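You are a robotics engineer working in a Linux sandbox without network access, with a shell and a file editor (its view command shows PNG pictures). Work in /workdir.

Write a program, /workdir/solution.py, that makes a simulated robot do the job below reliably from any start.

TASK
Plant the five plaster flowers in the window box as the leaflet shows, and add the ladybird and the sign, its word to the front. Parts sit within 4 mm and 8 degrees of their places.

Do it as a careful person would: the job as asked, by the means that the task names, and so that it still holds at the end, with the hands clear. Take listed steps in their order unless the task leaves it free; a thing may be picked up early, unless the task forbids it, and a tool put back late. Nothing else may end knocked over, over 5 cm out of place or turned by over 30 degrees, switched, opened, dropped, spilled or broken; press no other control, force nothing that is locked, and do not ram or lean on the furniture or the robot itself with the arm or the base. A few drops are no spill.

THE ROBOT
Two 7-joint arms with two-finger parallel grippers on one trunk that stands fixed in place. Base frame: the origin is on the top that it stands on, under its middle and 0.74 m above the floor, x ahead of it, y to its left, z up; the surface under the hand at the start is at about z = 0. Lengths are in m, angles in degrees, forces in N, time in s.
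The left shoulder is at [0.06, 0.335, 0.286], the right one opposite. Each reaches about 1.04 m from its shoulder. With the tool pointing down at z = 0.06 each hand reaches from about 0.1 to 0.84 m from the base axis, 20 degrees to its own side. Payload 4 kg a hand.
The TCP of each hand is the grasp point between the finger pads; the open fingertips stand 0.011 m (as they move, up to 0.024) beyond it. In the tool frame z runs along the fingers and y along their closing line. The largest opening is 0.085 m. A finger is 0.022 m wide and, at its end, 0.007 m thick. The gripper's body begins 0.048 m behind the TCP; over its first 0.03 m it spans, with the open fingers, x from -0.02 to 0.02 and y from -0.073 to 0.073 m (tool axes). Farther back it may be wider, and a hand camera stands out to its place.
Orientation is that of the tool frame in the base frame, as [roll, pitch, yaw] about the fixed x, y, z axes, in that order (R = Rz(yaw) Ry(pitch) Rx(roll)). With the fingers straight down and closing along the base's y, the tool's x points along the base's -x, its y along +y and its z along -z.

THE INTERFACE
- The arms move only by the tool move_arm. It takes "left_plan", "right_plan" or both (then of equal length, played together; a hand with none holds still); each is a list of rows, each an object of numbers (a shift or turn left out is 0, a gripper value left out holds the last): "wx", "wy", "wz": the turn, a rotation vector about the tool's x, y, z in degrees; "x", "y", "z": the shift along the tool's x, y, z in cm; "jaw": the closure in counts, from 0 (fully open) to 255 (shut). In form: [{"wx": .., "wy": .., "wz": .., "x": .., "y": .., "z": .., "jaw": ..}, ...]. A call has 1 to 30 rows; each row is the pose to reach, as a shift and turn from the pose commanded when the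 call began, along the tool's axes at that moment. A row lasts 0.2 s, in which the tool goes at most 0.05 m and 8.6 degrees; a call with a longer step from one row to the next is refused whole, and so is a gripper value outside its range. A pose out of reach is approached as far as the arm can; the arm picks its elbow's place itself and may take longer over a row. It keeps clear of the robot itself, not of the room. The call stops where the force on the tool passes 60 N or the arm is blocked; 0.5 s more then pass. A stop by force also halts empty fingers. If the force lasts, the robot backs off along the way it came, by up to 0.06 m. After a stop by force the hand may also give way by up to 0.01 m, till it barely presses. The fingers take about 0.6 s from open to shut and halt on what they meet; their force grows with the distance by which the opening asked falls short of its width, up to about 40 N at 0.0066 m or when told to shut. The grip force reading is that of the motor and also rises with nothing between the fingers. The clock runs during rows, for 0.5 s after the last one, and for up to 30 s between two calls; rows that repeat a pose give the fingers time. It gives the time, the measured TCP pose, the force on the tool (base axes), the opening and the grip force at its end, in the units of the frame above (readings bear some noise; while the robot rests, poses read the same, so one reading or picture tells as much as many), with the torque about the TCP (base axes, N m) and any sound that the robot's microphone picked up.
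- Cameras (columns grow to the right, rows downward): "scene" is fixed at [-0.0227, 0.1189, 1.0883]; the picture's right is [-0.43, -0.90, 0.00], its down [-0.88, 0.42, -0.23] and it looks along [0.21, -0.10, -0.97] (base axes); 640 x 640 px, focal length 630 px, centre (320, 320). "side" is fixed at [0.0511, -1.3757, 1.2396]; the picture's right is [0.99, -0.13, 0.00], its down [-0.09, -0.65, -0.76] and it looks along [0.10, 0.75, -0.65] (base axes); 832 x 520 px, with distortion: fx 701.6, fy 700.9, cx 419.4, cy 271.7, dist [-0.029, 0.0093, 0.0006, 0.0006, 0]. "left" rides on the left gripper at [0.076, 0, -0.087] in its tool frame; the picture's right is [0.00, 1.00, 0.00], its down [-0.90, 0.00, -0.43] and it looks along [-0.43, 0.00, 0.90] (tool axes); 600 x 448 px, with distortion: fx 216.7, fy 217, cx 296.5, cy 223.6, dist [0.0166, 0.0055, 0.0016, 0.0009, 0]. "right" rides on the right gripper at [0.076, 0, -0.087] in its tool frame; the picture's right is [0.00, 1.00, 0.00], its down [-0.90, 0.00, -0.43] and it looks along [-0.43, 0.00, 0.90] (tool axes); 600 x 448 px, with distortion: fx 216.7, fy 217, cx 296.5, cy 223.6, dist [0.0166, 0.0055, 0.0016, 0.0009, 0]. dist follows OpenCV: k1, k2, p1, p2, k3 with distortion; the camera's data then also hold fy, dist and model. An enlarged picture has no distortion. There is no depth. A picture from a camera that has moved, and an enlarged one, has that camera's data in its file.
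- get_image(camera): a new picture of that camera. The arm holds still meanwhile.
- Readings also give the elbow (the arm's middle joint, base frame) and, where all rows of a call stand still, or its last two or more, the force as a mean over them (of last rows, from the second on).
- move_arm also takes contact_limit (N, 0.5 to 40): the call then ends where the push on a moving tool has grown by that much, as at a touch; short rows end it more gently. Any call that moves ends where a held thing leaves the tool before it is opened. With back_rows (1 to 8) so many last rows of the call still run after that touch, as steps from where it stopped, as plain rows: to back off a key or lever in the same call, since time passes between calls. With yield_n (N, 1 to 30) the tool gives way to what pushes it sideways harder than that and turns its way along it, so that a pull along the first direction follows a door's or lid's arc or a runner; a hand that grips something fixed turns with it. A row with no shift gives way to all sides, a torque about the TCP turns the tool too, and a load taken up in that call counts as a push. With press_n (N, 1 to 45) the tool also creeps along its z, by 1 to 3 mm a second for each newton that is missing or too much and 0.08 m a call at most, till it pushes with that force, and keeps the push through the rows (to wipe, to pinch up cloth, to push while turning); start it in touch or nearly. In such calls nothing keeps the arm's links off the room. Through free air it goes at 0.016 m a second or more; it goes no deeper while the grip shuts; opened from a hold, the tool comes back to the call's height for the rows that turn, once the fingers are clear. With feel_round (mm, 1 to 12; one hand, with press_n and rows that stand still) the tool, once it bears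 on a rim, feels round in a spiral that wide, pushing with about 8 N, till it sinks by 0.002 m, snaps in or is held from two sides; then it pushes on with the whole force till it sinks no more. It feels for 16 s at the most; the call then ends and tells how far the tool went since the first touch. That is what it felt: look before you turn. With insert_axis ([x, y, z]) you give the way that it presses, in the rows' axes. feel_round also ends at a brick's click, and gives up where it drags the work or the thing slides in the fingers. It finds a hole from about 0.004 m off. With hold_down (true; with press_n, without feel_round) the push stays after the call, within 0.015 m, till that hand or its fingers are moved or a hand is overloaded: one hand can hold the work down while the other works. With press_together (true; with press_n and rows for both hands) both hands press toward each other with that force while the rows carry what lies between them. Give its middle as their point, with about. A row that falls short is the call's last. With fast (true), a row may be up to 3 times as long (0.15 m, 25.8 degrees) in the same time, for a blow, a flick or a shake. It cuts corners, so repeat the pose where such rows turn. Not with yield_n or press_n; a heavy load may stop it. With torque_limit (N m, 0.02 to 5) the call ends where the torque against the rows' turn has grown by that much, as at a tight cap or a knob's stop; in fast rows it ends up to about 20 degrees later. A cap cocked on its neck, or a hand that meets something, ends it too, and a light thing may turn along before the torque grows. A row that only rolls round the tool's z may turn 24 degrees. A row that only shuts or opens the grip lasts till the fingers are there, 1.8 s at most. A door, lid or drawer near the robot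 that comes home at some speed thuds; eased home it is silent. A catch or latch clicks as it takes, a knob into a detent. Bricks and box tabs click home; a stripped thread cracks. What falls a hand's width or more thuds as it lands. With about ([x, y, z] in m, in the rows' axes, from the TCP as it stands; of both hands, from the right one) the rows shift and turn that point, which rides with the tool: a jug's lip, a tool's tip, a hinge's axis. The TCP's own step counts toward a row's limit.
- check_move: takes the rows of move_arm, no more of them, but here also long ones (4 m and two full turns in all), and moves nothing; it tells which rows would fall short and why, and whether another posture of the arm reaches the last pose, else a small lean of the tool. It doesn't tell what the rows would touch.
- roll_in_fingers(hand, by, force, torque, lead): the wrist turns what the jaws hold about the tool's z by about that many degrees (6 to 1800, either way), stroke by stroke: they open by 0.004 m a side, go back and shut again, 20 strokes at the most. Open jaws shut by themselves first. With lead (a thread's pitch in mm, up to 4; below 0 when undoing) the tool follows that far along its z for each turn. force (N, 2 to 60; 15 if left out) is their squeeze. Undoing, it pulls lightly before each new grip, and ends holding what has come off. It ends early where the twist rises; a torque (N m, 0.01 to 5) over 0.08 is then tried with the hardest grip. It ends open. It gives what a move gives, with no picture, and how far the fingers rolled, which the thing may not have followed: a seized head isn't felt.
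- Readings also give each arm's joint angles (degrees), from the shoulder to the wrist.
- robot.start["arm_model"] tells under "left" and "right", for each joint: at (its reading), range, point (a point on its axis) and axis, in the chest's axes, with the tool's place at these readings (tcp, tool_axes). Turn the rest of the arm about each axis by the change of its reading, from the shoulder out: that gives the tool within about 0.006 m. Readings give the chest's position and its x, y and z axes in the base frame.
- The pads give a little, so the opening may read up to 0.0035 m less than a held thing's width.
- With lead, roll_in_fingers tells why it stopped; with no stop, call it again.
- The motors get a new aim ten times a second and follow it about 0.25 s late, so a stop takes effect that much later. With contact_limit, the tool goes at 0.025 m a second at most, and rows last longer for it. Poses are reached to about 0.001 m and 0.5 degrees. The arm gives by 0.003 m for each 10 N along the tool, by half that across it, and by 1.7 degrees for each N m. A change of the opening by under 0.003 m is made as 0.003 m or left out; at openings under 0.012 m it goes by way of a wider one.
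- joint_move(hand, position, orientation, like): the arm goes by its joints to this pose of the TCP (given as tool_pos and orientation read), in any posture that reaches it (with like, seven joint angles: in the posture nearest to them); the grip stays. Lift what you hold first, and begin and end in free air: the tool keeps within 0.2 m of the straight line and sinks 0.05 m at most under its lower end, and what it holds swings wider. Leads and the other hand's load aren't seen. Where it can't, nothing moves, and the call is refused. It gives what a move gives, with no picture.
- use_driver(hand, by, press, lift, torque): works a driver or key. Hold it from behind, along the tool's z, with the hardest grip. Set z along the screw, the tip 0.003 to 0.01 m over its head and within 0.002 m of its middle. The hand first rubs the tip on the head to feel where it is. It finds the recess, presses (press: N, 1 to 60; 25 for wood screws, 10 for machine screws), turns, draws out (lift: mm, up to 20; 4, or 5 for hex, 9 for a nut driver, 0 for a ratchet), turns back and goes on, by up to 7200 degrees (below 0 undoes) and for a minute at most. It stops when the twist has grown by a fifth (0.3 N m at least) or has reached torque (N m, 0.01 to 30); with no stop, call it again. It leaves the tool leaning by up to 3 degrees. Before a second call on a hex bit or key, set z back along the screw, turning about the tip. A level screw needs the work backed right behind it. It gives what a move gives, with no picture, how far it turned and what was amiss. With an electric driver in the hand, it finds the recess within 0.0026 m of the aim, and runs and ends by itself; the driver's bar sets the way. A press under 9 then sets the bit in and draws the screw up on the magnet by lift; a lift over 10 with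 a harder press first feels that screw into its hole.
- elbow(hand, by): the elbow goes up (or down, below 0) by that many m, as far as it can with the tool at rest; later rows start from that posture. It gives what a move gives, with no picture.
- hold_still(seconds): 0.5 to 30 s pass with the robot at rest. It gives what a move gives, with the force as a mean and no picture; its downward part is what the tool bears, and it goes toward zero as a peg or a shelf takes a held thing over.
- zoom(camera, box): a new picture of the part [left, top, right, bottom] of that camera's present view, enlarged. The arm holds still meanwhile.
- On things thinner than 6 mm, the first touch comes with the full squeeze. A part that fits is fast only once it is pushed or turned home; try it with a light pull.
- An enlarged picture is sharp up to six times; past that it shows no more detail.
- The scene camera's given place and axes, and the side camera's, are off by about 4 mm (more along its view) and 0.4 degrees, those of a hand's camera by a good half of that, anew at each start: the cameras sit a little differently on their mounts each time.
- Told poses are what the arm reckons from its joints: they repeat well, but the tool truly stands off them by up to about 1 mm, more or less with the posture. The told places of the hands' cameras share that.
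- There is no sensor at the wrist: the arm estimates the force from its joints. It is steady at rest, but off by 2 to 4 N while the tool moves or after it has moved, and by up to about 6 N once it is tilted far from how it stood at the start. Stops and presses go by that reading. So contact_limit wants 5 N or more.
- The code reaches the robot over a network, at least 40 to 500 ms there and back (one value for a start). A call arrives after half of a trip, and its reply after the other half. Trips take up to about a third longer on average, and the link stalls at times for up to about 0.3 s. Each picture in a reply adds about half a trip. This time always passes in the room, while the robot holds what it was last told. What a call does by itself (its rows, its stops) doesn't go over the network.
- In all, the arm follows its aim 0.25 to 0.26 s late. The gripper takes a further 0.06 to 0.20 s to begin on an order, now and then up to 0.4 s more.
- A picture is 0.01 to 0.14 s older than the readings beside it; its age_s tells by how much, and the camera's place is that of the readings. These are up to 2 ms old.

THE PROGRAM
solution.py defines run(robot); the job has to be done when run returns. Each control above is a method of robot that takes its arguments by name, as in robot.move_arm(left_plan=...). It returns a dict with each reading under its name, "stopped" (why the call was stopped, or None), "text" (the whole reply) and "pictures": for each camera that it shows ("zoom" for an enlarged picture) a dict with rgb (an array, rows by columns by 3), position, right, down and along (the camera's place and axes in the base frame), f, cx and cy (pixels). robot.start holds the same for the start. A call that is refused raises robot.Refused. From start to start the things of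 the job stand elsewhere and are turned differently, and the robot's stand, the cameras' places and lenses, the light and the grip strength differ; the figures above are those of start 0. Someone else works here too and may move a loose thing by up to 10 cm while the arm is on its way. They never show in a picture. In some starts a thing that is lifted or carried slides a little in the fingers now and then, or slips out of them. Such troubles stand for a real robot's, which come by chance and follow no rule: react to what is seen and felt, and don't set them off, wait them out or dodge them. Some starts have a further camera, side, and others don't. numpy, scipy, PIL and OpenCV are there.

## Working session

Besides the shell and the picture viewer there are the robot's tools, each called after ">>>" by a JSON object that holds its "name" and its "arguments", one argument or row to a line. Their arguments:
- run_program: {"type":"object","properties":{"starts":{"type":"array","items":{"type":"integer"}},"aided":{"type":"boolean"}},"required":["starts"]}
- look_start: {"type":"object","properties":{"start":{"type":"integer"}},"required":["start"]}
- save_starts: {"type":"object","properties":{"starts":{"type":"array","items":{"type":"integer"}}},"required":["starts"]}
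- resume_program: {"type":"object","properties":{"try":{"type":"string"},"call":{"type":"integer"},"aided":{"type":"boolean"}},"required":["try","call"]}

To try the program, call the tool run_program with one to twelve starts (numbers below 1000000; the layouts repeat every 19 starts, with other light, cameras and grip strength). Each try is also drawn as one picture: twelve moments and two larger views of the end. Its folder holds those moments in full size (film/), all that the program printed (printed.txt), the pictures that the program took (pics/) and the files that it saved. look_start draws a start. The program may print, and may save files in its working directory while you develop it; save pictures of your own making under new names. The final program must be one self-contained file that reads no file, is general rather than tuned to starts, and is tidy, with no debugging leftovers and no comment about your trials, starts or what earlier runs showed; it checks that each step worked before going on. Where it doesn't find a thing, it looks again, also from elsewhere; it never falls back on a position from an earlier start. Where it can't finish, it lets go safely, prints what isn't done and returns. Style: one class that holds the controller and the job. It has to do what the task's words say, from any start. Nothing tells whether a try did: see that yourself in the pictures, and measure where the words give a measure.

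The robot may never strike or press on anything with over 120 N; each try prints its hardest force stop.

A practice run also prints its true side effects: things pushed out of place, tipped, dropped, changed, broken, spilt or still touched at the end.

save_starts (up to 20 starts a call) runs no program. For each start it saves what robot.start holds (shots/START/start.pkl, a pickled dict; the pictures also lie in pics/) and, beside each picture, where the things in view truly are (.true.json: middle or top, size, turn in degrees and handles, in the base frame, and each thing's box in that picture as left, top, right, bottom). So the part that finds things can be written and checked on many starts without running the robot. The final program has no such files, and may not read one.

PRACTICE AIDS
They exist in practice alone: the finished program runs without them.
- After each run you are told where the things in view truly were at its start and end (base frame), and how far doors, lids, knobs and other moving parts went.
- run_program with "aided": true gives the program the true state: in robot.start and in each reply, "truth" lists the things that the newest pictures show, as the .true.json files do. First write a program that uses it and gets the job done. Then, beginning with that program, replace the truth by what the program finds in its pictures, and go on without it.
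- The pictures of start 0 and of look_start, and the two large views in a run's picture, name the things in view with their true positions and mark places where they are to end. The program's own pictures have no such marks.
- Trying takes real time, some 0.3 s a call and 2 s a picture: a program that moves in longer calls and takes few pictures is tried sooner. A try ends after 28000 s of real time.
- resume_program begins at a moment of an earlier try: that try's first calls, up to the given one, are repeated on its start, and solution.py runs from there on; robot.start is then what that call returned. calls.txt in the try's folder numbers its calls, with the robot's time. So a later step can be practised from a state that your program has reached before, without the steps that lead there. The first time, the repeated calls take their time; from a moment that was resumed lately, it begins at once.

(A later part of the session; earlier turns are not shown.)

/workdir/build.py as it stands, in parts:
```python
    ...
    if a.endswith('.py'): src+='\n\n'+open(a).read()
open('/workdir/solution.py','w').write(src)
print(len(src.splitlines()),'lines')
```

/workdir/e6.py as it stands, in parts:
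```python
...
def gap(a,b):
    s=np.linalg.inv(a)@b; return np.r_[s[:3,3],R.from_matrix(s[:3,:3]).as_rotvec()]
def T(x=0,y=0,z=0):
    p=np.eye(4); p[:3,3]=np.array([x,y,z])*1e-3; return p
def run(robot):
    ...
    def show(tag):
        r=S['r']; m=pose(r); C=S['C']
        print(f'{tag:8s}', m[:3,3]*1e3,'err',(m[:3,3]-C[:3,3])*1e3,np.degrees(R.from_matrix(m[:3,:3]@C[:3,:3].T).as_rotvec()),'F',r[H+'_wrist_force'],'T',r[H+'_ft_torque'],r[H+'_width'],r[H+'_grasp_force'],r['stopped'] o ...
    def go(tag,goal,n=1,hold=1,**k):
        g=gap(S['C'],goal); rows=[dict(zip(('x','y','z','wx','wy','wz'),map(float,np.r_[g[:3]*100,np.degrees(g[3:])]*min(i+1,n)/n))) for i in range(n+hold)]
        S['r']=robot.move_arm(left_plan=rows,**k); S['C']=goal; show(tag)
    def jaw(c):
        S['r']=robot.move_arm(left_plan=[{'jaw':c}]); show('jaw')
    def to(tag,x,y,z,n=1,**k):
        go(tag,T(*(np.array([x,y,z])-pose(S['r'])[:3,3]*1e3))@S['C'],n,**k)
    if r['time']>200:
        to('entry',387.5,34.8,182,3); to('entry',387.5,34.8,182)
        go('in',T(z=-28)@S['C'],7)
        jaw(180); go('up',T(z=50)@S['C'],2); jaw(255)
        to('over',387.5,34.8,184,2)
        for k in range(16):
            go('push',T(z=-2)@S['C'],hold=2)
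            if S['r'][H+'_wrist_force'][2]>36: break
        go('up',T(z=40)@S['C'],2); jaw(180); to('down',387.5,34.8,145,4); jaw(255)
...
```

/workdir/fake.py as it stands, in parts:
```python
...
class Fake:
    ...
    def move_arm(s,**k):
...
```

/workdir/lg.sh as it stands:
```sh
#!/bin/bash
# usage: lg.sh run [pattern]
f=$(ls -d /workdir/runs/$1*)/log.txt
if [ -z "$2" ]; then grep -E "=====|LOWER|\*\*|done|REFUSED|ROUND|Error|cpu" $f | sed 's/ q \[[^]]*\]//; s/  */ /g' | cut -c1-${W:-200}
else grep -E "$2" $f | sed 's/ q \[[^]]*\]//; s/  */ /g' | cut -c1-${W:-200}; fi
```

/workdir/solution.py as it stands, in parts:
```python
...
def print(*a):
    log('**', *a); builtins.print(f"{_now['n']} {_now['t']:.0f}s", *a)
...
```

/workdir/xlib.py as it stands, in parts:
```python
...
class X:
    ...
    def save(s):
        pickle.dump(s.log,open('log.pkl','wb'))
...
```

```bash
cd /workdir; ./lg.sh 017_start14; ./lg.sh 017_start14 "loose|load"
```

```text
 34 68.9 ===== ladybird x 88 cpu 15
 48 112.9 LOWER True off (0.7 0.1 0.0 | -0.1 -0.2 -0.2) early 0.0
 53 116.2 done ladybird (0.4 -0.7 0.0 | -0.0 0.1 -0.2)
 53 116.2 ===== sign x -60 cpu 20
 69 170.2 LOWER True off (-0.1 0.0 1.9 | -0.0 0.0 0.1) early 0.0
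 74 173.7 done sign (-0.3 0.1 -1.0 | -0.1 -0.0 0.0)
 74 173.7 ===== long stem x 0 cpu 21
 89 204.2 LOWER True off (-0.0 0.0 0.0 | 0.1 0.1 0.1) early 0.0
 94 208.1 done long stem (0.0 0.0 -0.5 | 0.2 -0.1 -0.1)
 94 208.1 ===== medium stem x -60 cpu 22
 108 235.9 LOWER True off (0.2 0.6 -0.2 | 0.2 0.0 0.2) early 0.0
 113 239.8 done medium stem (-0.7 0.0 0.0 | 0.1 0.2 -0.5)
 113 239.8 ===== medium stem x 60 cpu 23
 127 269.0 LOWER True off (1.5 0.0 1.4 | -0.0 -0.4 0.1) early 0.0
 132 272.9 done medium stem (-0.1 -0.3 0.0 | -0.2 0.2 -1.0)
 132 272.9 ===== short stem x -120 cpu 24
 146 304.6 LOWER True off (0.3 -0.9 0.4 | -0.2 0.1 0.2) early 0.0
 151 308.5 done short stem (0.3 -0.2 -0.5 | -0.3 -0.4 0.5)
 151 308.5 ===== short stem x 120 cpu 26
 166 338.4 LOWER True off (0.6 -0.2 2.2 | -0.0 -0.1 -0.1) early 0.0
 172 343.4 done short stem (-0.2 -2.2 -0.0 | -0.2 0.4 -2.5)
 172 343.4 ===== leaf pair x 0 cpu 28
 188 373.8 LOWER True off (0.1 -0.2 18.6 | 0.1 -0.2 0.2) early 0.018000000000000002
 193 378.6 done leaf pair (-1.2 -0.9 -0.5 | -0.0 0.1 0.8)
 193 378.6 ===== leaf pair x -60 cpu 30
 208 408.3 LOWER True off (-0.9 0.4 -0.8 | -0.1 0.4 -0.2) early 0.0
 213 412.7 done leaf pair (-0.9 -0.7 0.0 | 0.2 0.4 -0.9)
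 213 412.7 ===== leaf pair x 60 cpu 33
 228 443.4 LOWER True off (-0.9 0.7 -0.6 | 0.1 0.2 -0.2) early 0.0
 233 447.8 done leaf pair (-1.4 -1.9 0.0 | 0.1 0.3 -1.1)
 233 447.8 ===== leaf pair x -120 cpu 35
 247 486.0 LOWER True off (-0.3 0.2 -0.1 | -0.1 -0.1 0.0) early 0.0
 267 521.7 LOWER True off (0.4 -0.7 0.6 | 0.2 -0.0 0.1) early 0.0
 272 525.9 done leaf pair (-1.7 1.7 -0.5 | -0.0 0.5 0.1)
 272 525.9 ===== leaf pair x 120 cpu 37
 283 554.2 REFUSED joint_move it found no way there; nothing moved
 283 554.2 ** leaf pair: it found no way there; nothing moved
 283 554.2 REFUSED joint_move it found no way there; nothing moved
 283 554.2 ** leaf pair: it found no way there; nothing moved
 283 554.2 REFUSED joint_move it found no way there; nothing moved
 283 554.2 ** leaf pair: it found no way there; nothing moved
 283 554.2 REFUSED joint_move it found no way there; nothing moved
 283 554.2 ** leaf pair: it found no way there; nothing moved
 283 554.2 REFUSED joint_move it found no way there; nothing moved
 283 554.2 ** leaf pair: it found no way there; nothing moved
 287 572.1 LOWER True off (0.3 -0.0 -0.1 | 0.0 -0.2 -0.1) early 0.0
 290 575.4 ===== yellow daisy x -120 cpu 40
 308 620.0 LOWER True off (-0.6 -0.3 0.4 | 0.3 0.4 0.0) early 0.0
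 313 623.8 done yellow daisy (-1.1 0.7 -0.5 | -0.4 0.2 -0.1)
 313 623.8 ===== pink daisy x 120 cpu 41
 328 670.4 LOWER True off (-0.2 -0.9 -0.2 | 0.2 0.1 -0.0) early 0.0
 333 674.3 done pink daisy (-2.0 -1.2 -0.1 | -0.3 -0.1 0.1)
 333 674.3 ===== purple bud x -60 cpu 42
 348 702.4 LOWER True off (-1.3 0.0 -0.4 | 0.1 0.1 -0.0) early 0.0
 353 706.2 done purple bud (-1.3 -1.0 0.0 | -0.2 0.6 -0.9)
 353 706.2 ===== blue star x 60 cpu 45
 367 735.8 LOWER True off (1.2 0.1 -0.0 | -0.1 -0.5 -0.1) early 0.0
 372 739.6 done blue star (-1.2 -0.8 0.0 | -0.5 0.1 0.1)
 372 739.6 ===== red rose x 0 cpu 46
 387 782.2 LOWER True off (0.3 0.6 0.2 | 0.2 0.2 -0.1) early 0.0
 392 786.0 done red rose (0.8 -1.7 -0.5 | -0.2 -0.4 0.3)
 393 795.5 ** Not in place: leaf pair
 393 795.5 cpu 48
 46 107.0 loose ladybird (-0.7 0.2 0.7 | -0.2 -0.4 0.4) 0.93
 46 107.0 load (0.1 -0.2 0.0 | -0.0 -0.1 -0.4) tool axes (0.2 -0.1 -0.0 | 0.0 0.0 -0.4) [0.93]
 67 164.0 loose sign (-1.0 1.0 0.8 | 0.5 0.5 0.3) 0.78
 67 164.0 load (-0.3 0.2 -0.0 | -0.0 0.1 0.2) tool axes (0.2 -0.3 0.0 | 0.0 -0.0 0.2) [0.77]
 87 197.2 loose long stem (-2.0 0.8 3.8 | 0.2 0.8 -1.1) 0.98
 87 197.2 load (0.8 -0.5 -0.2 | 0.0 0.1 -0.0) tool axes (-1.0 -0.5 -0.2 | -0.0 0.1 -0.0) [0.94]
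 106 229.2 loose medium stem (-2.4 1.0 4.0 | 0.2 1.2 0.5) 0.92
 106 229.2 load (0.8 -0.7 -0.2 | 0.0 0.0 0.1) tool axes (-0.9 -0.8 -0.2 | -0.0 0.0 0.1) [0.97]
 125 262.3 loose medium stem (-1.7 0.6 6.9 | -0.1 0.9 -0.4) 0.86
 125 262.3 load (0.4 -0.8 -0.0 | -0.1 -0.2 -0.1) tool axes (-0.1 -0.5 -0.0 | 0.1 -0.2 -0.1) [0.62]
 144 297.6 loose short stem (-2.5 0.8 7.9 | 0.2 2.1 -1.1) 0.79
 144 297.6 load (0.3 -0.2 -0.1 | 0.3 -0.1 0.8) tool axes (-0.2 -0.6 -0.0 | -0.1 -0.1 0.8) [0.65]
 164 331.8 loose short stem (-3.9 0.7 7.7 | -0.3 2.0 1.4) 0.79
 164 331.8 load (0.8 -1.0 -0.1 | -0.3 -0.2 -0.1) tool axes (-0.4 -0.6 -0.1 | 0.3 -0.2 -0.1) [0.63]
 185 364.1 loose leaf pair (1.8 0.7 1.3 | -0.1 -1.6 -0.1) 0.90
 185 364.1 load (2.2 -0.7 -0.2 | -0.0 0.0 0.2) tool axes (-2.2 -0.7 -0.2 | 0.0 0.0 0.2) [0.9, 0.9, 0.89, 0.9, 0.9]
 205 398.7 loose leaf pair (1.3 0.6 1.0 | 0.4 -1.3 0.5) 0.89
 205 398.7 load (-1.5 1.0 -0.2 | -0.0 -0.1 -0.7) tool axes (-1.8 -0.6 -0.2 | 0.0 0.1 -0.7) [0.89]
 225 433.6 loose leaf pair (0.2 0.7 1.8 | 0.8 -1.6 4.9) 0.81
 225 433.6 load (-1.0 1.0 -0.5 | 1.1 -0.6 -4.4) tool axes (-1.5 -0.4 -0.1 | -0.0 0.3 -4.6) [0.83, 0.81, 0.81, 0.8, 0.81]
 263 512.2 loose leaf pair (-0.1 0.2 0.8 | 0.3 -0.9 2.2) 0.94
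 263 512.2 load (-0.3 0.3 -0.0 | -0.0 -0.1 -2.3) tool axes (-0.4 -0.2 -0.0 | -0.0 0.1 -2.3) [0.94]
 304 611.6 loose yellow daisy (0.3 0.2 0.2 | 0.4 -0.3 0.1) 0.97
 304 611.6 load (0.3 -0.2 -0.0 | 0.0 0.0 0.0) tool axes (-0.3 -0.2 -0.0 | -0.0 0.0 0.0) [0.97]
 326 663.8 loose pink daisy (0.8 0.1 -1.0 | -0.3 -0.2 -0.5) 0.80
 326 663.8 load (0.1 -0.1 0.0 | 0.1 0.1 0.4) tool axes (-0.2 -0.1 0.1 | 0.0 0.1 0.4) [0.81]
 346 695.9 loose purple bud (-0.1 0.2 0.5 | -0.4 -1.1 3.4) 0.98
 346 695.9 load (-0.1 0.2 -0.0 | 0.1 -0.0 -2.8) tool axes (-0.2 -0.2 -0.1 | 0.1 0.0 -2.8) [0.97]
 365 729.3 loose blue star (-0.3 0.8 0.3 | -0.2 -0.8 0.9) 0.99
 365 729.3 load (0.3 -0.6 -0.0 | 0.2 0.2 -1.0) tool axes (0.1 -0.8 -0.0 | 0.0 0.1 -1.0) [0.99]
 385 775.9 loose red rose (-0.3 0.6 0.4 | -0.9 -0.1 1.5) 0.93
 385 775.9 load (0.1 0.6 -0.0 | 0.1 0.0 -1.3) tool axes (0.0 -0.6 -0.0 | 0.1 -0.1 -1.3) [0.93]
```

View /workdir/runs/017_start14/film.png

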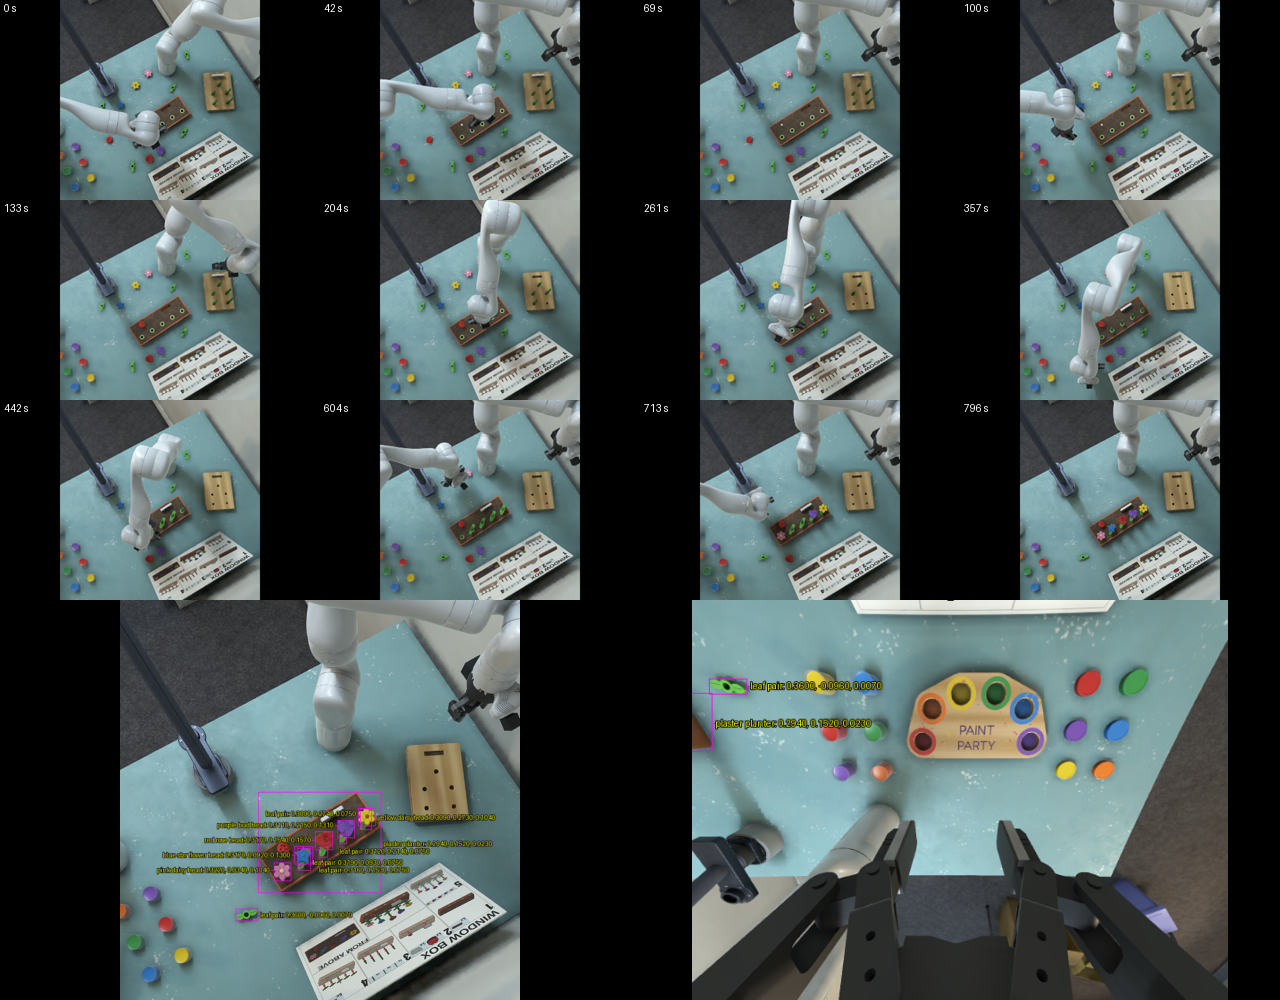

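```bash
cd /workdir && sed -n '/===== long stem/,/===== medium stem/p' runs/017_start6/log.txt | sed 's/ q \[[^]]*\]//; s/  */ /g' | cut -c1-260 | head -90
```

```text
 78 177.6 ===== long stem x 0 cpu 22
 78 177.6 plan 0.12 ('left', '[406.4 373.2 144.6 y55.9 lean0.0]', 'w 10 tight 0.00')
 79 179.7 mv l [347. 94.7 201.1] [179.8, 14.9, -1.2] F [0.7, -0.7, -0.1] w 77.7 0.1
 80 182.3 jm l [406.4 374.1 321.9] [179.9, -0.1, 55.8] F [-0.4, 0.4, 0.4] w 77.7 0.1
 81 184.2 mv l [405.9 373.5 239.6] [-180.0, -0.1, 55.7] F [-0.3, -0.2, 1.9] w 77.7 0.1
 82 184.2 measure long stem True [405.8 373.3 8.0 y-79.0 lean0.2] (-0.2 -0.5 0.0 | -0.2 -0.1 0.1) [0.86, 0.87]
 83 185.7 jaw l [406. 373.5 239.8] [179.9, -0.1, 56.1] F [-0.4, -0.4, 1.7] w 24.1 0.0
 84 190.7 feel l [406.1 373.6 144.2] [180.0, -0.1, 56.1] F [1.0, -0.6, 2.1] w 24.1 0.0
 85 192.0 jaw l [406.4 373.6 144.5] [-179.7, 0.1, 56.1] F [1.3, -0.1, 2.3] w 9.9 32.9
 86 193.4 mv l [406. 373.6 179.6] [-179.6, 0.2, 56.1] F [0.2, -0.3, 1.4] w 9.9 32.9
 87 194.9 mv l [406.2 373.7 239.9] [-179.6, 0.2, 56.1] F [0.5, 0.5, 1.4] w 9.9 33.3
 87 194.9 plan 0.05 ('left', '[387.2 34.5 152.5 y-30.7 lean0.1]', 'w 10 tight 0.00')
 88 196.4 mv l [406.4 373.8 322. ] [-179.7, 0.2, 56.1] F [1.1, -0.4, 0.8] w 9.9 32.7
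 89 199.4 jm l [387.1 34.1 320.9] [180.0, -0.1, -30.8] F [1.7, 0.4, 1.0] w 9.9 32.9
 90 201.2 mv l [386.9 34.3 240.9] [180.0, -0.1, -30.7] F [-1.1, 0.1, 2.4] w 9.9 33.0
 91 201.2 loose long stem (-2.4 -1.6 4.5 | -0.2 1.1 0.3) 0.96
 91 201.2 load (1.2 1.4 -0.1 | 0.1 -0.1 0.0) tool axes (-1.0 1.2 -0.1 | -0.1 -0.1 0.0) [0.89]
 91 201.2 place [386.3 34.5 16.1 y-91.7 lean0.0] planter [364.3 35.1 0.0 y-91.7 lean0.0] rel (0.1 -0.8 0.1 | -0.0 -0.0 -1.0) [0.84]
 92 204.9 feel l [384.9 34.3 181.5] [-180.0, -0.2, -31.7] F [0.7, 1.1, 0.7] w 9.9 32.7
 93 205.9 mv l [384.9 34.2 181.7] [-180.0, -0.2, -31.7] F [0.5, 1.1, 0.5] w 9.9 32.4
 94 207.0 mv l [383.6 33.3 181.7] [-180.0, -0.2, -31.7] F [0.4, 0.7, 1.0] w 9.9 33.0
 95 208.8 feel l [384. 33.3 176.4] [-179.9, -0.2, -31.8] F [0.5, -0.4, 2.2] w 9.9 33.0 stopped in row 6 (left hand): TOUCH
 96 226.1 ROUND l [383.3 33.9 175.2] [179.9, -0.4, -31.2] F [0.3, -0.6, 10.8] w 9.9 32.8 the left tool went since the first touch: [-0.0005, 0.0006, -0.0012]
 97 227.5 feel l [384.1 33.9 175. ] [179.8, 0.0, -31.6] F [0.6, -1.7, 0.6] w 9.9 32.7 stopped in row 4 (left hand): TOUCH
 97 227.5 LOWER False off (-0.6 -0.7 22.3 | -0.1 -0.0 0.1) early 0.0
 98 228.5 mv l [382.7 34.6 182.2] [179.7, -0.1, -31.6] F [0.8, -0.8, 1.1] w 9.9 32.3
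 99 229.9 mv l [383.4 35.4 241.7] [179.7, -0.1, -31.6] F [1.8, -0.7, 0.7] w 9.9 32.9
 99 229.9 ** long stem: it did not go in
 99 229.9 plan 0.02 ('left', '[384.9 33.9 152.6 y-31.7 lean0.1]', 'w 10 tight 0.00')
 100 231.0 mv l [384.9 33.8 241.5] [179.7, -0.1, -31.6] F [1.9, -0.6, 0.3] w 9.9 32.9
 101 231.0 loose long stem (-3.6 -0.4 3.7 | -0.1 -1.9 -0.1) 0.96
 101 231.0 load (-0.1 0.0 -0.1 | -0.1 0.0 0.0) tool axes (-0.0 0.2 -0.1 | 0.1 0.0 0.0) [0.74]
 101 231.0 place [386.2 34.3 16.1 y-91.7 lean0.0] planter [364.2 34.9 0.0 y-91.7 lean0.0] rel (0.2 -0.1 0.1 | -0.0 -0.0 0.0) [0.85]
 102 234.6 feel l [385.3 33.4 181.8] [179.7, -0.1, -31.6] F [0.4, -0.8, 1.0] w 9.9 33.1
 103 235.6 mv l [385.4 34.5 182.1] [179.7, -0.1, -31.6] F [0.5, -1.1, 0.8] w 9.9 33.3
 104 236.7 mv l [384.5 34.5 181.9] [179.7, -0.1, -31.6] F [0.8, -0.9, 0.6] w 9.9 32.8
 105 238.7 feel l [384.4 33.8 174.7] [179.8, 0.0, -31.6] F [1.4, 0.3, 2.8] w 9.9 32.6 stopped in row 7 (left hand): TOUCH
 106 256.0 ROUND l [386.1 33.3 173.4] [179.8, -0.3, -31.7] F [0.0, 1.3, 9.6] w 9.9 33.1 the left tool went since the first touch: [0.0012, -0.0003, -0.0013]
 107 257.3 feel l [387.6 32.1 173.2] [179.7, -0.7, -31.7] F [-0.9, 1.0, 1.3] w 9.9 32.6 stopped in row 3 (left hand): TOUCH
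 107 257.3 LOWER False off (4.8 -0.5 20.4 | -0.2 -0.7 -0.0) early 0.0
 108 258.3 mv l [387.2 32.8 181.9] [179.7, -0.8, -31.7] F [0.3, 0.2, 0.5] w 9.9 32.6
 109 259.8 mv l [383.7 34.6 241.9] [179.7, -0.8, -31.7] F [1.3, 0.3, 0.8] w 9.9 33.2
 109 259.8 ** long stem: it did not go in
 109 259.8 plan 0.02 ('left', '[384.7 33.6 152.7 y-31.7 lean0.0]', 'w 10 tight 0.00')
 110 260.8 mv l [383.7 34.7 241.6] [179.7, -0.8, -31.7] F [1.3, 0.2, 0.8] w 9.9 32.6
 111 260.8 loose long stem (-3.7 -0.3 4.9 | -0.4 -0.1 1.6) 0.66
 111 260.8 load (0.5 -0.2 -0.1 | -0.2 0.0 0.0) tool axes (-0.6 0.1 -0.1 | 0.2 0.0 0.0) [0.63]
 111 260.8 place [386.4 34.2 16.0 y-91.6 lean0.0] planter [364.4 34.8 0.0 y-91.6 lean0.0] rel (0.1 0.2 0.0 | -0.0 -0.0 0.0) [0.83]
 112 264.4 feel l [384.1 34.2 181.6] [179.7, -0.7, -31.7] F [0.5, 0.1, 0.6] w 9.9 32.8
 113 265.4 mv l [384.4 35. 181.8] [179.7, -0.8, -31.7] F [0.3, -0.4, 0.7] w 9.9 32.7
 114 266.5 mv l [383.4 36.2 181.8] [179.7, -0.8, -31.7] F [0.2, -0.3, 0.6] w 9.9 32.8
 115 268.5 feel l [382.8 36.5 173. ] [179.7, -0.7, -31.7] F [-0.2, -0.4, 2.0] w 9.9 32.6 stopped in row 7 (left hand): TOUCH
 116 285.8 ROUND l [387.7 34.8 171.3] [179.6, -1.1, -28.6] F [0.7, -0.8, 10.9] w 9.9 33.1 the left tool went since the first touch: [0.0042, -0.0011, -0.0017]
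 117 287.0 feel l [389.5 33.4 170.6] [179.7, -1.6, -28.6] F [-0.5, 1.0, 1.8] w 9.9 33.1 stopped in row 3 (left hand): TOUCH
 118 288.3 feel l [390.3 33.6 169.7] [179.7, -1.6, -28.5] F [-0.1, 0.7, 1.6] w 9.9 33.7 stopped in row 3 (left hand): TOUCH
 119 289.6 feel l [389.6 33.7 169. ] [179.7, -1.6, -28.5] F [0.8, 0.3, 2.5] w 9.9 32.8 stopped in row 3 (left hand): TOUCH
 119 289.6 LOWER False off (8.1 1.9 16.2 | -0.4 -1.5 3.2) early 0.0
 120 290.8 mv l [388.6 33.7 182.5] [179.7, -1.6, -28.5] F [0.9, 0.3, 1.6] w 9.9 32.7
 121 292.3 mv l [382.4 34.3 242.3] [-179.8, -0.6, -31.6] F [0.8, -0.3, 1.4] w 9.9 32.7
 121 292.3 ** long stem: it did not go in
 121 292.3 plan 0.02 ('left', '[384.3 33.7 152.8 y-31.7 lean0.2]', 'w 10 tight 0.00')
 122 293.4 mv l [382.5 34.3 242. ] [-179.7, -0.6, -31.6] F [0.7, -0.3, 1.4] w 9.9 32.8
 123 293.4 loose long stem (-2.1 -0.4 -3.8 | 0.1 2.5 -0.1) 0.34
 123 293.4 load (-38.1 0.4 5.2 | 0.1 18.0 -0.1) tool axes (-4.4 0.1 0.3 | -0.1 18.0 -0.1) [0.35, 0.95, 0.95, 0.94, 0.35]
 123 293.4 place [386.1 34.4 16.1 y-91.7 lean0.1] planter [364.1 35.0 0.0 y-91.7 lean0.0] rel (-0.1 -0.4 0.1 | -0.0 -0.1 -0.1) [0.87]
 123 293.4 ** long stem: it has to come in otherwise than was thought
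 123 293.4 plan 0.02 ('left', '[380.2 36.0 152.5 y-31.6 lean18.1]', 'w 10 tight 0.00')
 124 295.3 mv l [382.5 34.4 318.5] [-179.8, -0.6, -31.6] F [1.4, 0.1, -0.3] w 9.9 32.7
 125 297.3 jm l [364.3 46.1 324.5] [-179.9, -18.0, -31.8] F [-0.1, 0.2, 1.0] w 9.9 33.1
 126 299.1 mv l [363.6 45.6 238.4] [-179.9, -18.0, -31.8] F [1.8, -0.1, 1.2] w 9.9 33.3
 127 299.1 loose long stem (-1.1 -0.1 1.3 | -0.1 0.1 0.1) 0.97
 127 299.1 load (-0.2 -0.1 -0.0 | -0.0 0.1 0.1) tool axes (-0.0 0.1 -0.0 | 0.0 0.1 0.1) [0.95]
 127 299.1 place [386.2 34.4 15.9 y-91.6 lean0.0] planter [364.2 35.0 0.0 y-91.6 lean0.0] rel (-0.1 0.1 -0.1 | -0.0 -0.0 0.1) [0.96]
 128 302.7 feel l [380. 36.7 181.1] [-179.9, -18.0, -31.8] F [0.8, 0.6, 1.1] w 9.9 32.9
 129 303.8 mv l [381. 35.5 181.3] [-179.9, -18.0, -31.8] F [0.7, 0.6, 0.9] w 9.9 32.0
 130 305.9 feel l [381.4 35.6 170.9] [-179.9, -17.9, -31.8] F [1.9, 0.1, 1.2] w 9.9 32.7 stopped in row 7 (left hand): TOUCH
 131 307.1 feel l [381.8 35.8 170.7] [-179.9, -17.9, -31.8] F [1.2, 0.8, 0.6] w 9.9 33.1 stopped in row 3 (left hand): TOUCH
 132 308.4 feel l [380.8 35.6 170.7] [-179.9, -18.0, -31.8] F [1.9, 1.4, 1.1] w 9.9 32.6 stopped in row 3 (left hand): TOUCH
 133 309.6 feel l [381.1 35.7 170.5] [-179.9, -17.9, -31.8] F [1.7, 1.1, 1.2] w 9.9 32.8 stopped in row 3 (left hand): TOUCH
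 133 309.6 LOWER False off (0.2 0.2 18.1 | 0.1 0.3 -0.1) early 0.0
 134 310.6 mv l [380.9 35.6 181.5] [-179.9, -18.0, -31.8] F [1.2, 0.2, 0.2] w 9.9 32.5
 135 312.1 mv l [363.9 46. 238.6] [180.0, -18.2, -31.7] F [0.4, -0.7, 0.2] w 9.9 32.4
 135 312.1 ** long stem: it did not go in
 135 312.1 plan 0.06 ('left', '[404.5 367.4 144.5 y55.9 lean18.2]', 'w 10 tight 0.00')
 136 313.6 mv l [363.6 45.8 324.3] [180.0, -18.2, -31.7] F [0.6, 0.0, 0.5] w 9.9 32.7
 137 317.2 jm l [394.3 352. 324.1] [-179.7, -18.4, 55.8] F [0.0, 0.5, -0.4] w 9.9 32.6
 138 319.1 mv l [394.2 351.4 232.9] [-179.9, -18.0, 55.8] F [1.0, 0.7, -0.7] w 9.9 32.8
 139 322.3 feel l [403.8 367.5 176.5] [-179.9, -18.0, 55.9] F [0.9, 0.1, -0.7] w 9.9 32.8
 140 323.4 mv l [405.2 367.2 176.4] [-179.9, -18.0, 55.9] F [0.5, 0.1, -0.7] w 9.9 33.5
 141 324.4 mv l [405.3 368.4 176.3] [-179.9, -18.0, 55.9] F [0.6, 0.0, -0.3] w 9.9 32.8
```

```bash
cd /workdir && grep -n "calibrated\|place \[" runs/017_start6/log.txt | head -5 | cut -c1-200; python - <<'EOF'
s=open('e6.py').read()
s=s[:s.index("    if r['time']>200:")]
s=s.replace("print(f'{tag:8s}', m[:3,3]*1e3,","print(f'{tag:8s}', 'foot',(m[:3,3]+m[:3,2]*.1366)*1e3,")
s+='''    robot.zoom(camera=H,box=[250,130,346,202])
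    to('entry',386,34,180,3)
    robot.zoom(camera=H,box=[250,140,346,212])
    base=S['C']
    for dx,dy in [(0,0),(1,0),(2,0),(3,0),(4,0),(-1,0),(-2,0),(1,-2),(1,-1),(1,1),(1,2),(1,3)]:
        go(f'at {dx},{dy}',T(dx,dy,0)@base)
        go('  down',T(dx,dy,-11)@base,5)
        if (dx,dy) in [(1,0),(-2,0)]: robot.zoom(camera=H,box=[250,140,346,212])
        g=gap(S['C'],T(dx,dy,0)@base); robot.move_arm(left_plan=[dict(zip('xyz',map(float,g[:3]*100)))]); S['C']=T(dx,dy,0)@base
'''
open('solution.py','w').write(s)
EOF
```

```text
9:   9   28.2 calibrated left 4 (2.8 -2.2 2.2 | 0.1 0.1 0.0) [365.2 35.7 0.0 y-90.6 lean0.0]
15:  18   59.4 calibrated right 4 (-1.1 2.0 -2.3 | 0.0 0.0 0.0) [365.0 36.4 0.0 y-90.8 lean0.0]
35:  46  108.1 place [334.7 -51.7 40.3 y-95.2 lean0.1] planter [365.4 36.2 0.0 y-90.8 lean0.0] rel (0.6 0.6 0.3 | -0.1 0.0 -0.0) [1.0, 0.99]
63:  67  145.7 place [329.8 95.3 29.4 y-90.7 lean0.1] planter [365.1 34.9 0.0 y-90.7 lean0.0] rel (1.4 -0.4 0.4 | -0.0 -0.0 0.1) [1.0]
94:  91  201.2 place [386.3 34.5 16.1 y-91.7 lean0.0] planter [364.3 35.1 0.0 y-91.7 lean0.0] rel (0.1 -0.8 0.1 | -0.0 -0.0 -1.0) [0.84]
```

>>> {"name": "resume_program", "arguments": {
  "try": "017_start6",
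  "call": 91
}}

```text
start 6: the program ran to its end; ended at 250 s after 42 calls; force stops 0; side effects: wb stem2 is still touched; picture: runs/018_start6/film.png
truly, at the start (base frame, m): plaster planter middle [0.365, 0.036, 0.023], turned -91.0 degrees; short stem middle [0.32, 0.322, 0.052], turned -79.0 degrees; leaf pair middle [0.48, 0.028, 0.007], turned 19.0 degrees; yellow daisy head middle [0.155, 0.036, 0.011], turned -17.0 degrees; medium stem middle [0.42, 0.305, 0.065], turned -79.0 degrees; leaf pair middle [0.474, 0.133, 0.007], turned 165.0 degrees; purple bud head middle [0.408, -0.195, 0.012], turned 173.0 degrees; long stem middle [0.407, 0.374, 0.078], turned -79.0 degrees; leaf pair middle [0.234, -0.259, 0.007], turned 31.0 degrees; red rose head middle [0.22, -0.178, 0.012], turned 139.0 degrees; medium stem middle [0.358, 0.365, 0.065], turned -79.0 degrees; leaf pair middle [0.165, -0.077, 0.007], turned -128.0 degrees; blue star flower head middle [0.471, -0.316, 0.011], turned 57.0 degrees; short stem middle [0.371, 0.296, 0.052], turned -79.0 degrees; leaf pair middle [0.164, 0.153, 0.007], turned -32.0 degrees; pink daisy head middle [0.586, -0.282, 0.011], turned -94.0 degrees
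truly, at the end (base frame, m): plaster planter middle [0.365, 0.036, 0.023], turned -92.0 degrees; short stem middle [0.32, 0.322, 0.052], turned -79.0 degrees; leaf pair middle [0.48, 0.028, 0.007], turned 19.0 degrees; yellow daisy head middle [0.155, 0.036, 0.011], turned -17.0 degrees; medium stem middle [0.42, 0.306, 0.065], turned -79.0 degrees; leaf pair middle [0.474, 0.133, 0.007], turned 165.0 degrees; purple bud head middle [0.408, -0.195, 0.012], turned 173.0 degrees; long stem middle [0.381, 0.04, 0.115], turned -166.0 degrees; leaf pair middle [0.234, -0.259, 0.007], turned 31.0 degrees; red rose head middle [0.22, -0.178, 0.012], turned 139.0 degrees; medium stem middle [0.357, 0.365, 0.065], turned -79.0 degrees; leaf pair middle [0.165, -0.077, 0.007], turned -128.0 degrees; blue star flower head middle [0.471, -0.316, 0.011], turned 57.0 degrees; short stem middle [0.371, 0.296, 0.052], turned -79.0 degrees; leaf pair middle [0.164, 0.153, 0.007], turned -32.0 degrees; pink daisy head middle [0.586, -0.282, 0.011], turned -94.0 degrees
```

```bash
cd /workdir && cat runs/018_start6/log.txt | sed 's/  */ /g' | cut -c1-150; ls runs/018_start6/pics | grep png
```

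```text
entry foot [386.8 34. 43.5] err [0.4 0.2 0.1] [-0.1 -0.1 0. ] F [-0.5, 0.2, 1.2] T [0.05, 0.13, 0.04] 0.0099 32.4 
at 0,0 foot [386.4 34.1 43.4] err [0.2 0.2 0. ] [0. 0. 0.] F [-0.5, 0.2, 1.3] T [0.03, 0.13, 0.04] 0.0099 32.7 
 down foot [387.9 33.1 39.9] err [ 1.1 -0.4 7.5] [-0.2 -0.3 0. ] F [-1.0, 0.3, 14.4] T [0.25, 0.25, 0.05] 0.0099 32.4 
at 1,0 foot [387.6 34.5 43.4] err [0.4 0.6 0. ] [ 0. -0. 0.] F [0.6, -0.8, 0.9] T [0.29, 0.32, 0.0] 0.0099 33.1 
 down foot [387.7 34.8 33. ] err [0.4 0.7 0.6] [ 0.1 -0.1 0. ] F [0.2, -0.3, 1.1] T [0.23, 0.3, 0.05] 0.0099 32.6 
at 2,0 foot [388.2 33.8 43.9] err [ 0. -0.1 0.5] [ 0. -0. 0.] F [0.0, 0.0, 1.2] T [0.17, 0.14, 0.02] 0.0099 33.1 
 down foot [390.1 33.4 39.6] err [ 1.2 -0.3 7.2] [-0.1 -0.3 0. ] F [-0.3, 0.2, 14.3] T [0.3, 0.25, 0.16] 0.0099 32.3 
at 3,0 foot [389.4 34.6 43.7] err [0.2 0.7 0.3] [0. 0. 0.] F [1.6, 0.1, 0.6] T [0.11, 0.37, 0.12] 0.0099 32.6 
 down foot [389.1 34.3 32.9] err [-0.1 0.4 0.5] [0. 0. 0.] F [1.7, -0.7, 1.6] T [0.25, 0.42, 0.14] 0.0099 33.2 
at 4,0 foot [390.6 34.2 43.7] err [0.4 0.3 0.3] [0. 0. 0.] F [1.7, 0.0, 1.9] T [0.11, 0.37, 0.02] 0.0099 32.7 
 down foot [392.2 32.9 39.6] err [ 1.4 -0.6 7.2] [-0.2 -0.3 0. ] F [0.6, 1.2, 14.4] T [0.09, 0.31, 0.09] 0.0099 33.0 
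at -1,0 foot [386.2 34.2 43.7] err [0.8 0.4 0.3] [-0.1 -0.1 0. ] F [1.7, 0.4, 1.3] T [0.08, 0.35, 0.16] 0.0099 32.4 
 down foot [387.7 32.9 39.4] err [ 1.6 -0.7 7. ] [-0.1 -0.4 0. ] F [1.4, 1.0, 14.3] T [0.08, 0.33, 0.22] 0.0099 32.8 
at -2,0 foot [384.1 34.4 43.2] err [-0.1 0.5 -0.2] [0. 0. 0.] F [1.1, -1.3, 0.7] T [0.3, 0.27, 0.14] 0.0099 33.3 
 down foot [386.7 32.6 39.2] err [ 1.7 -0.8 6.8] [-0.2 -0.3 0. ] F [0.8, -1.0, 13.7] T [0.36, 0.36, 0.07] 0.0099 32.6 
at 1,-2 foot [386.6 32. 43.5] err [-0.7 -0.1 0.1] [ 0.1 -0.1 0. ] F [0.6, -0.6, 0.8] T [0.1, 0.21, 0.01] 0.0099 33.1 
 down foot [389.1 30.7 39.1] err [ 1.3 -0.8 6.7] [-0.2 -0.3 0. ] F [1.3, -0.2, 13.4] T [0.09, 0.27, 0.04] 0.0099 33.2 
at 1,-1 foot [387. 33.5 43. ] err [-0.2 0.6 -0.4] [ 0. -0. 0.] F [0.7, -0.8, 0.3] T [0.12, 0.17, 0.07] 0.0099 32.1 
 down foot [389.7 31.3 39.1] err [ 1.7 -1.1 6.7] [-0.2 -0.3 0. ] F [0.8, -0.3, 13.5] T [0.07, 0.34, 0.12] 0.0099 33.2 
at 1,1 foot [387.5 35. 43.3] err [ 0.1 0.2 -0.1] [-0.1 -0.1 0. ] F [0.2, 0.1, 0.9] T [0.02, 0.11, 0.1] 0.0099 31.8 
 down foot [389.5 33.9 39. ] err [ 1.7 -0.6 6.6] [-0.2 -0.3 0. ] F [0.3, 1.2, 12.3] T [-0.07, 0.19, 0.16] 0.0099 32.7 
at 1,2 foot [387.7 35.8 43.2] err [ 0.3 0. -0.2] [-0.1 -0.1 0. ] F [-0.9, 0.7, 1.5] T [-0.12, -0.04, 0.06] 0.0099 32.6 
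 down foot [389.2 34.9 38.9] err [ 1.6 -0.7 6.5] [-0.1 -0.2 0. ] F [0.1, 1.1, 12.9] T [-0.05, 0.11, 0.08] 0.0099 32.8 
at 1,3 foot [386.9 37.4 43.2] err [-0.3 0.5 -0.2] [ 0. -0. 0.] F [0.4, 0.9, 1.3] T [-0.12, 0.13, -0.02] 0.0099 32.6 
 down foot [389.5 35.9 38.6] err [ 1.8 -0.9 6.2] [-0. -0.2 0. ] F [0.1, 0.3, 12.1] T [0.11, 0.15, 0.09] 0.0099 32.8 
116_zoom.png
119_zoom.png
121_zoom.png
127_zoom.png
145_zoom.png
```

```bash
cd /workdir && python -c "
from PIL import Image
import numpy as np
a=[np.array(Image.open(f'runs/018_start6/pics/{n}_zoom.png').convert('RGB')) for n in ('119','121','127','145')]
im=np.vstack([np.hstack(a[:2]),np.hstack(a[2:])]).astype(float)
Image.fromarray(np.uint8(255*(im/255)**.6)).save('v/a.png')"
```

```text
(no output)
```

View /workdir/v/a.png

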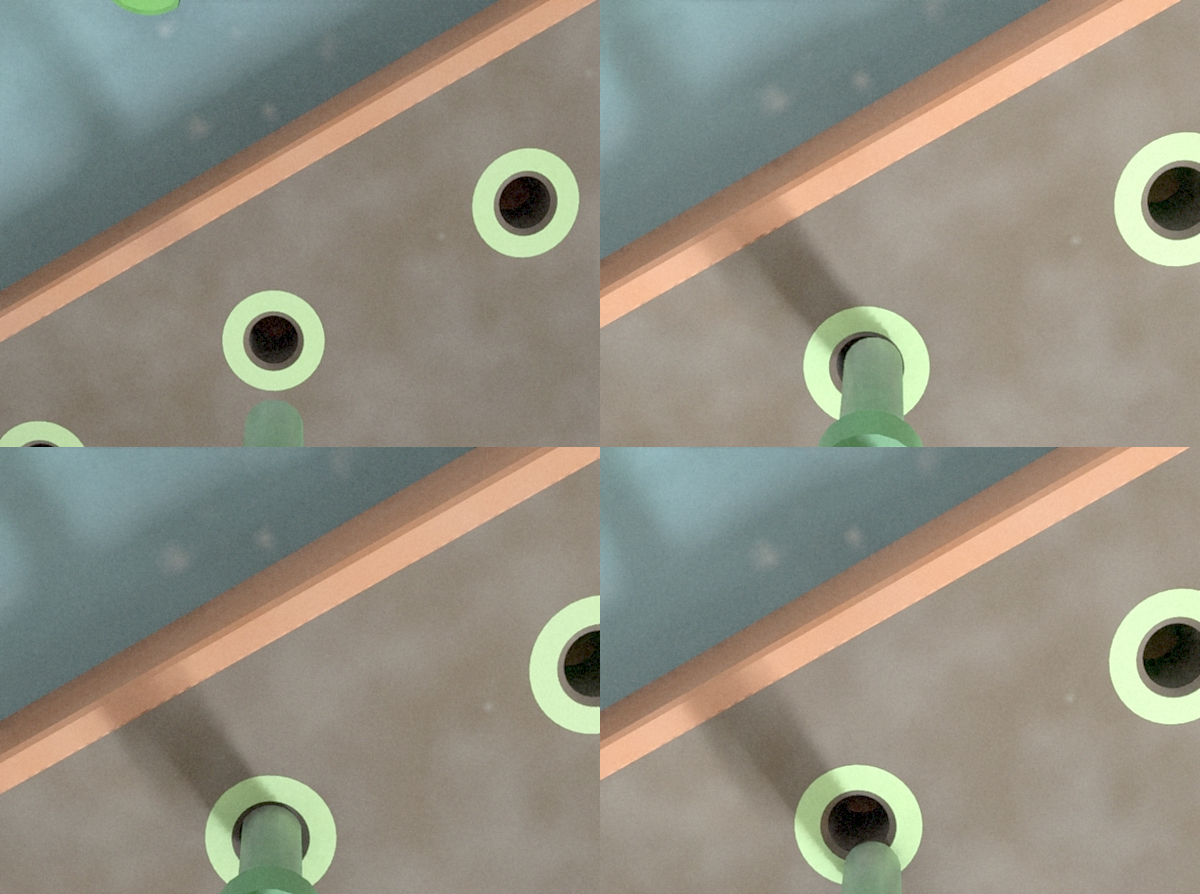

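```bash
cd /workdir && ls runs/017_start6/ | head -20 | tr '\n' ' '; grep -n zoom runs/017_start6/calls.txt | sed -n '18,26p' | tr '\n' ' '; ls runs/017_start6/pics | grep png | sed -n '30,46p' | tr '\n' ' '
```

```text
calls.txt film film.png hover101.pkl hover111.pkl hover123.pkl hover127.pkl hover160.pkl hover169.pkl hover178.pkl hover188.pkl hover199.pkl hover355.pkl hover376.pkl hover398.pkl hover420.pkl hover442.pkl hover46.pkl hover462.pkl hover484.pkl 78:78 177.7 s zoom 82:82 184.3 s zoom 91:91 201.4 s zoom 101:101 231.1 s zoom 111:111 261.0 s zoom 123:123 293.5 s zoom 127:127 299.2 s zoom 151:151 338.4 s zoom 160:160 354.2 s zoom 064_right.png 069_zoom.png 075_zoom.png 086_zoom.png 095_left.png 099_zoom.png 104_zoom.png 114_zoom.png 126_zoom.png 138_zoom.png 151_zoom.png 155_zoom.png 182_zoom.png 192_zoom.png 202_zoom.png 211_zoom.png 222_zoom.png 
```

View /workdir/runs/017_start6/ov/0091_hover.jpg

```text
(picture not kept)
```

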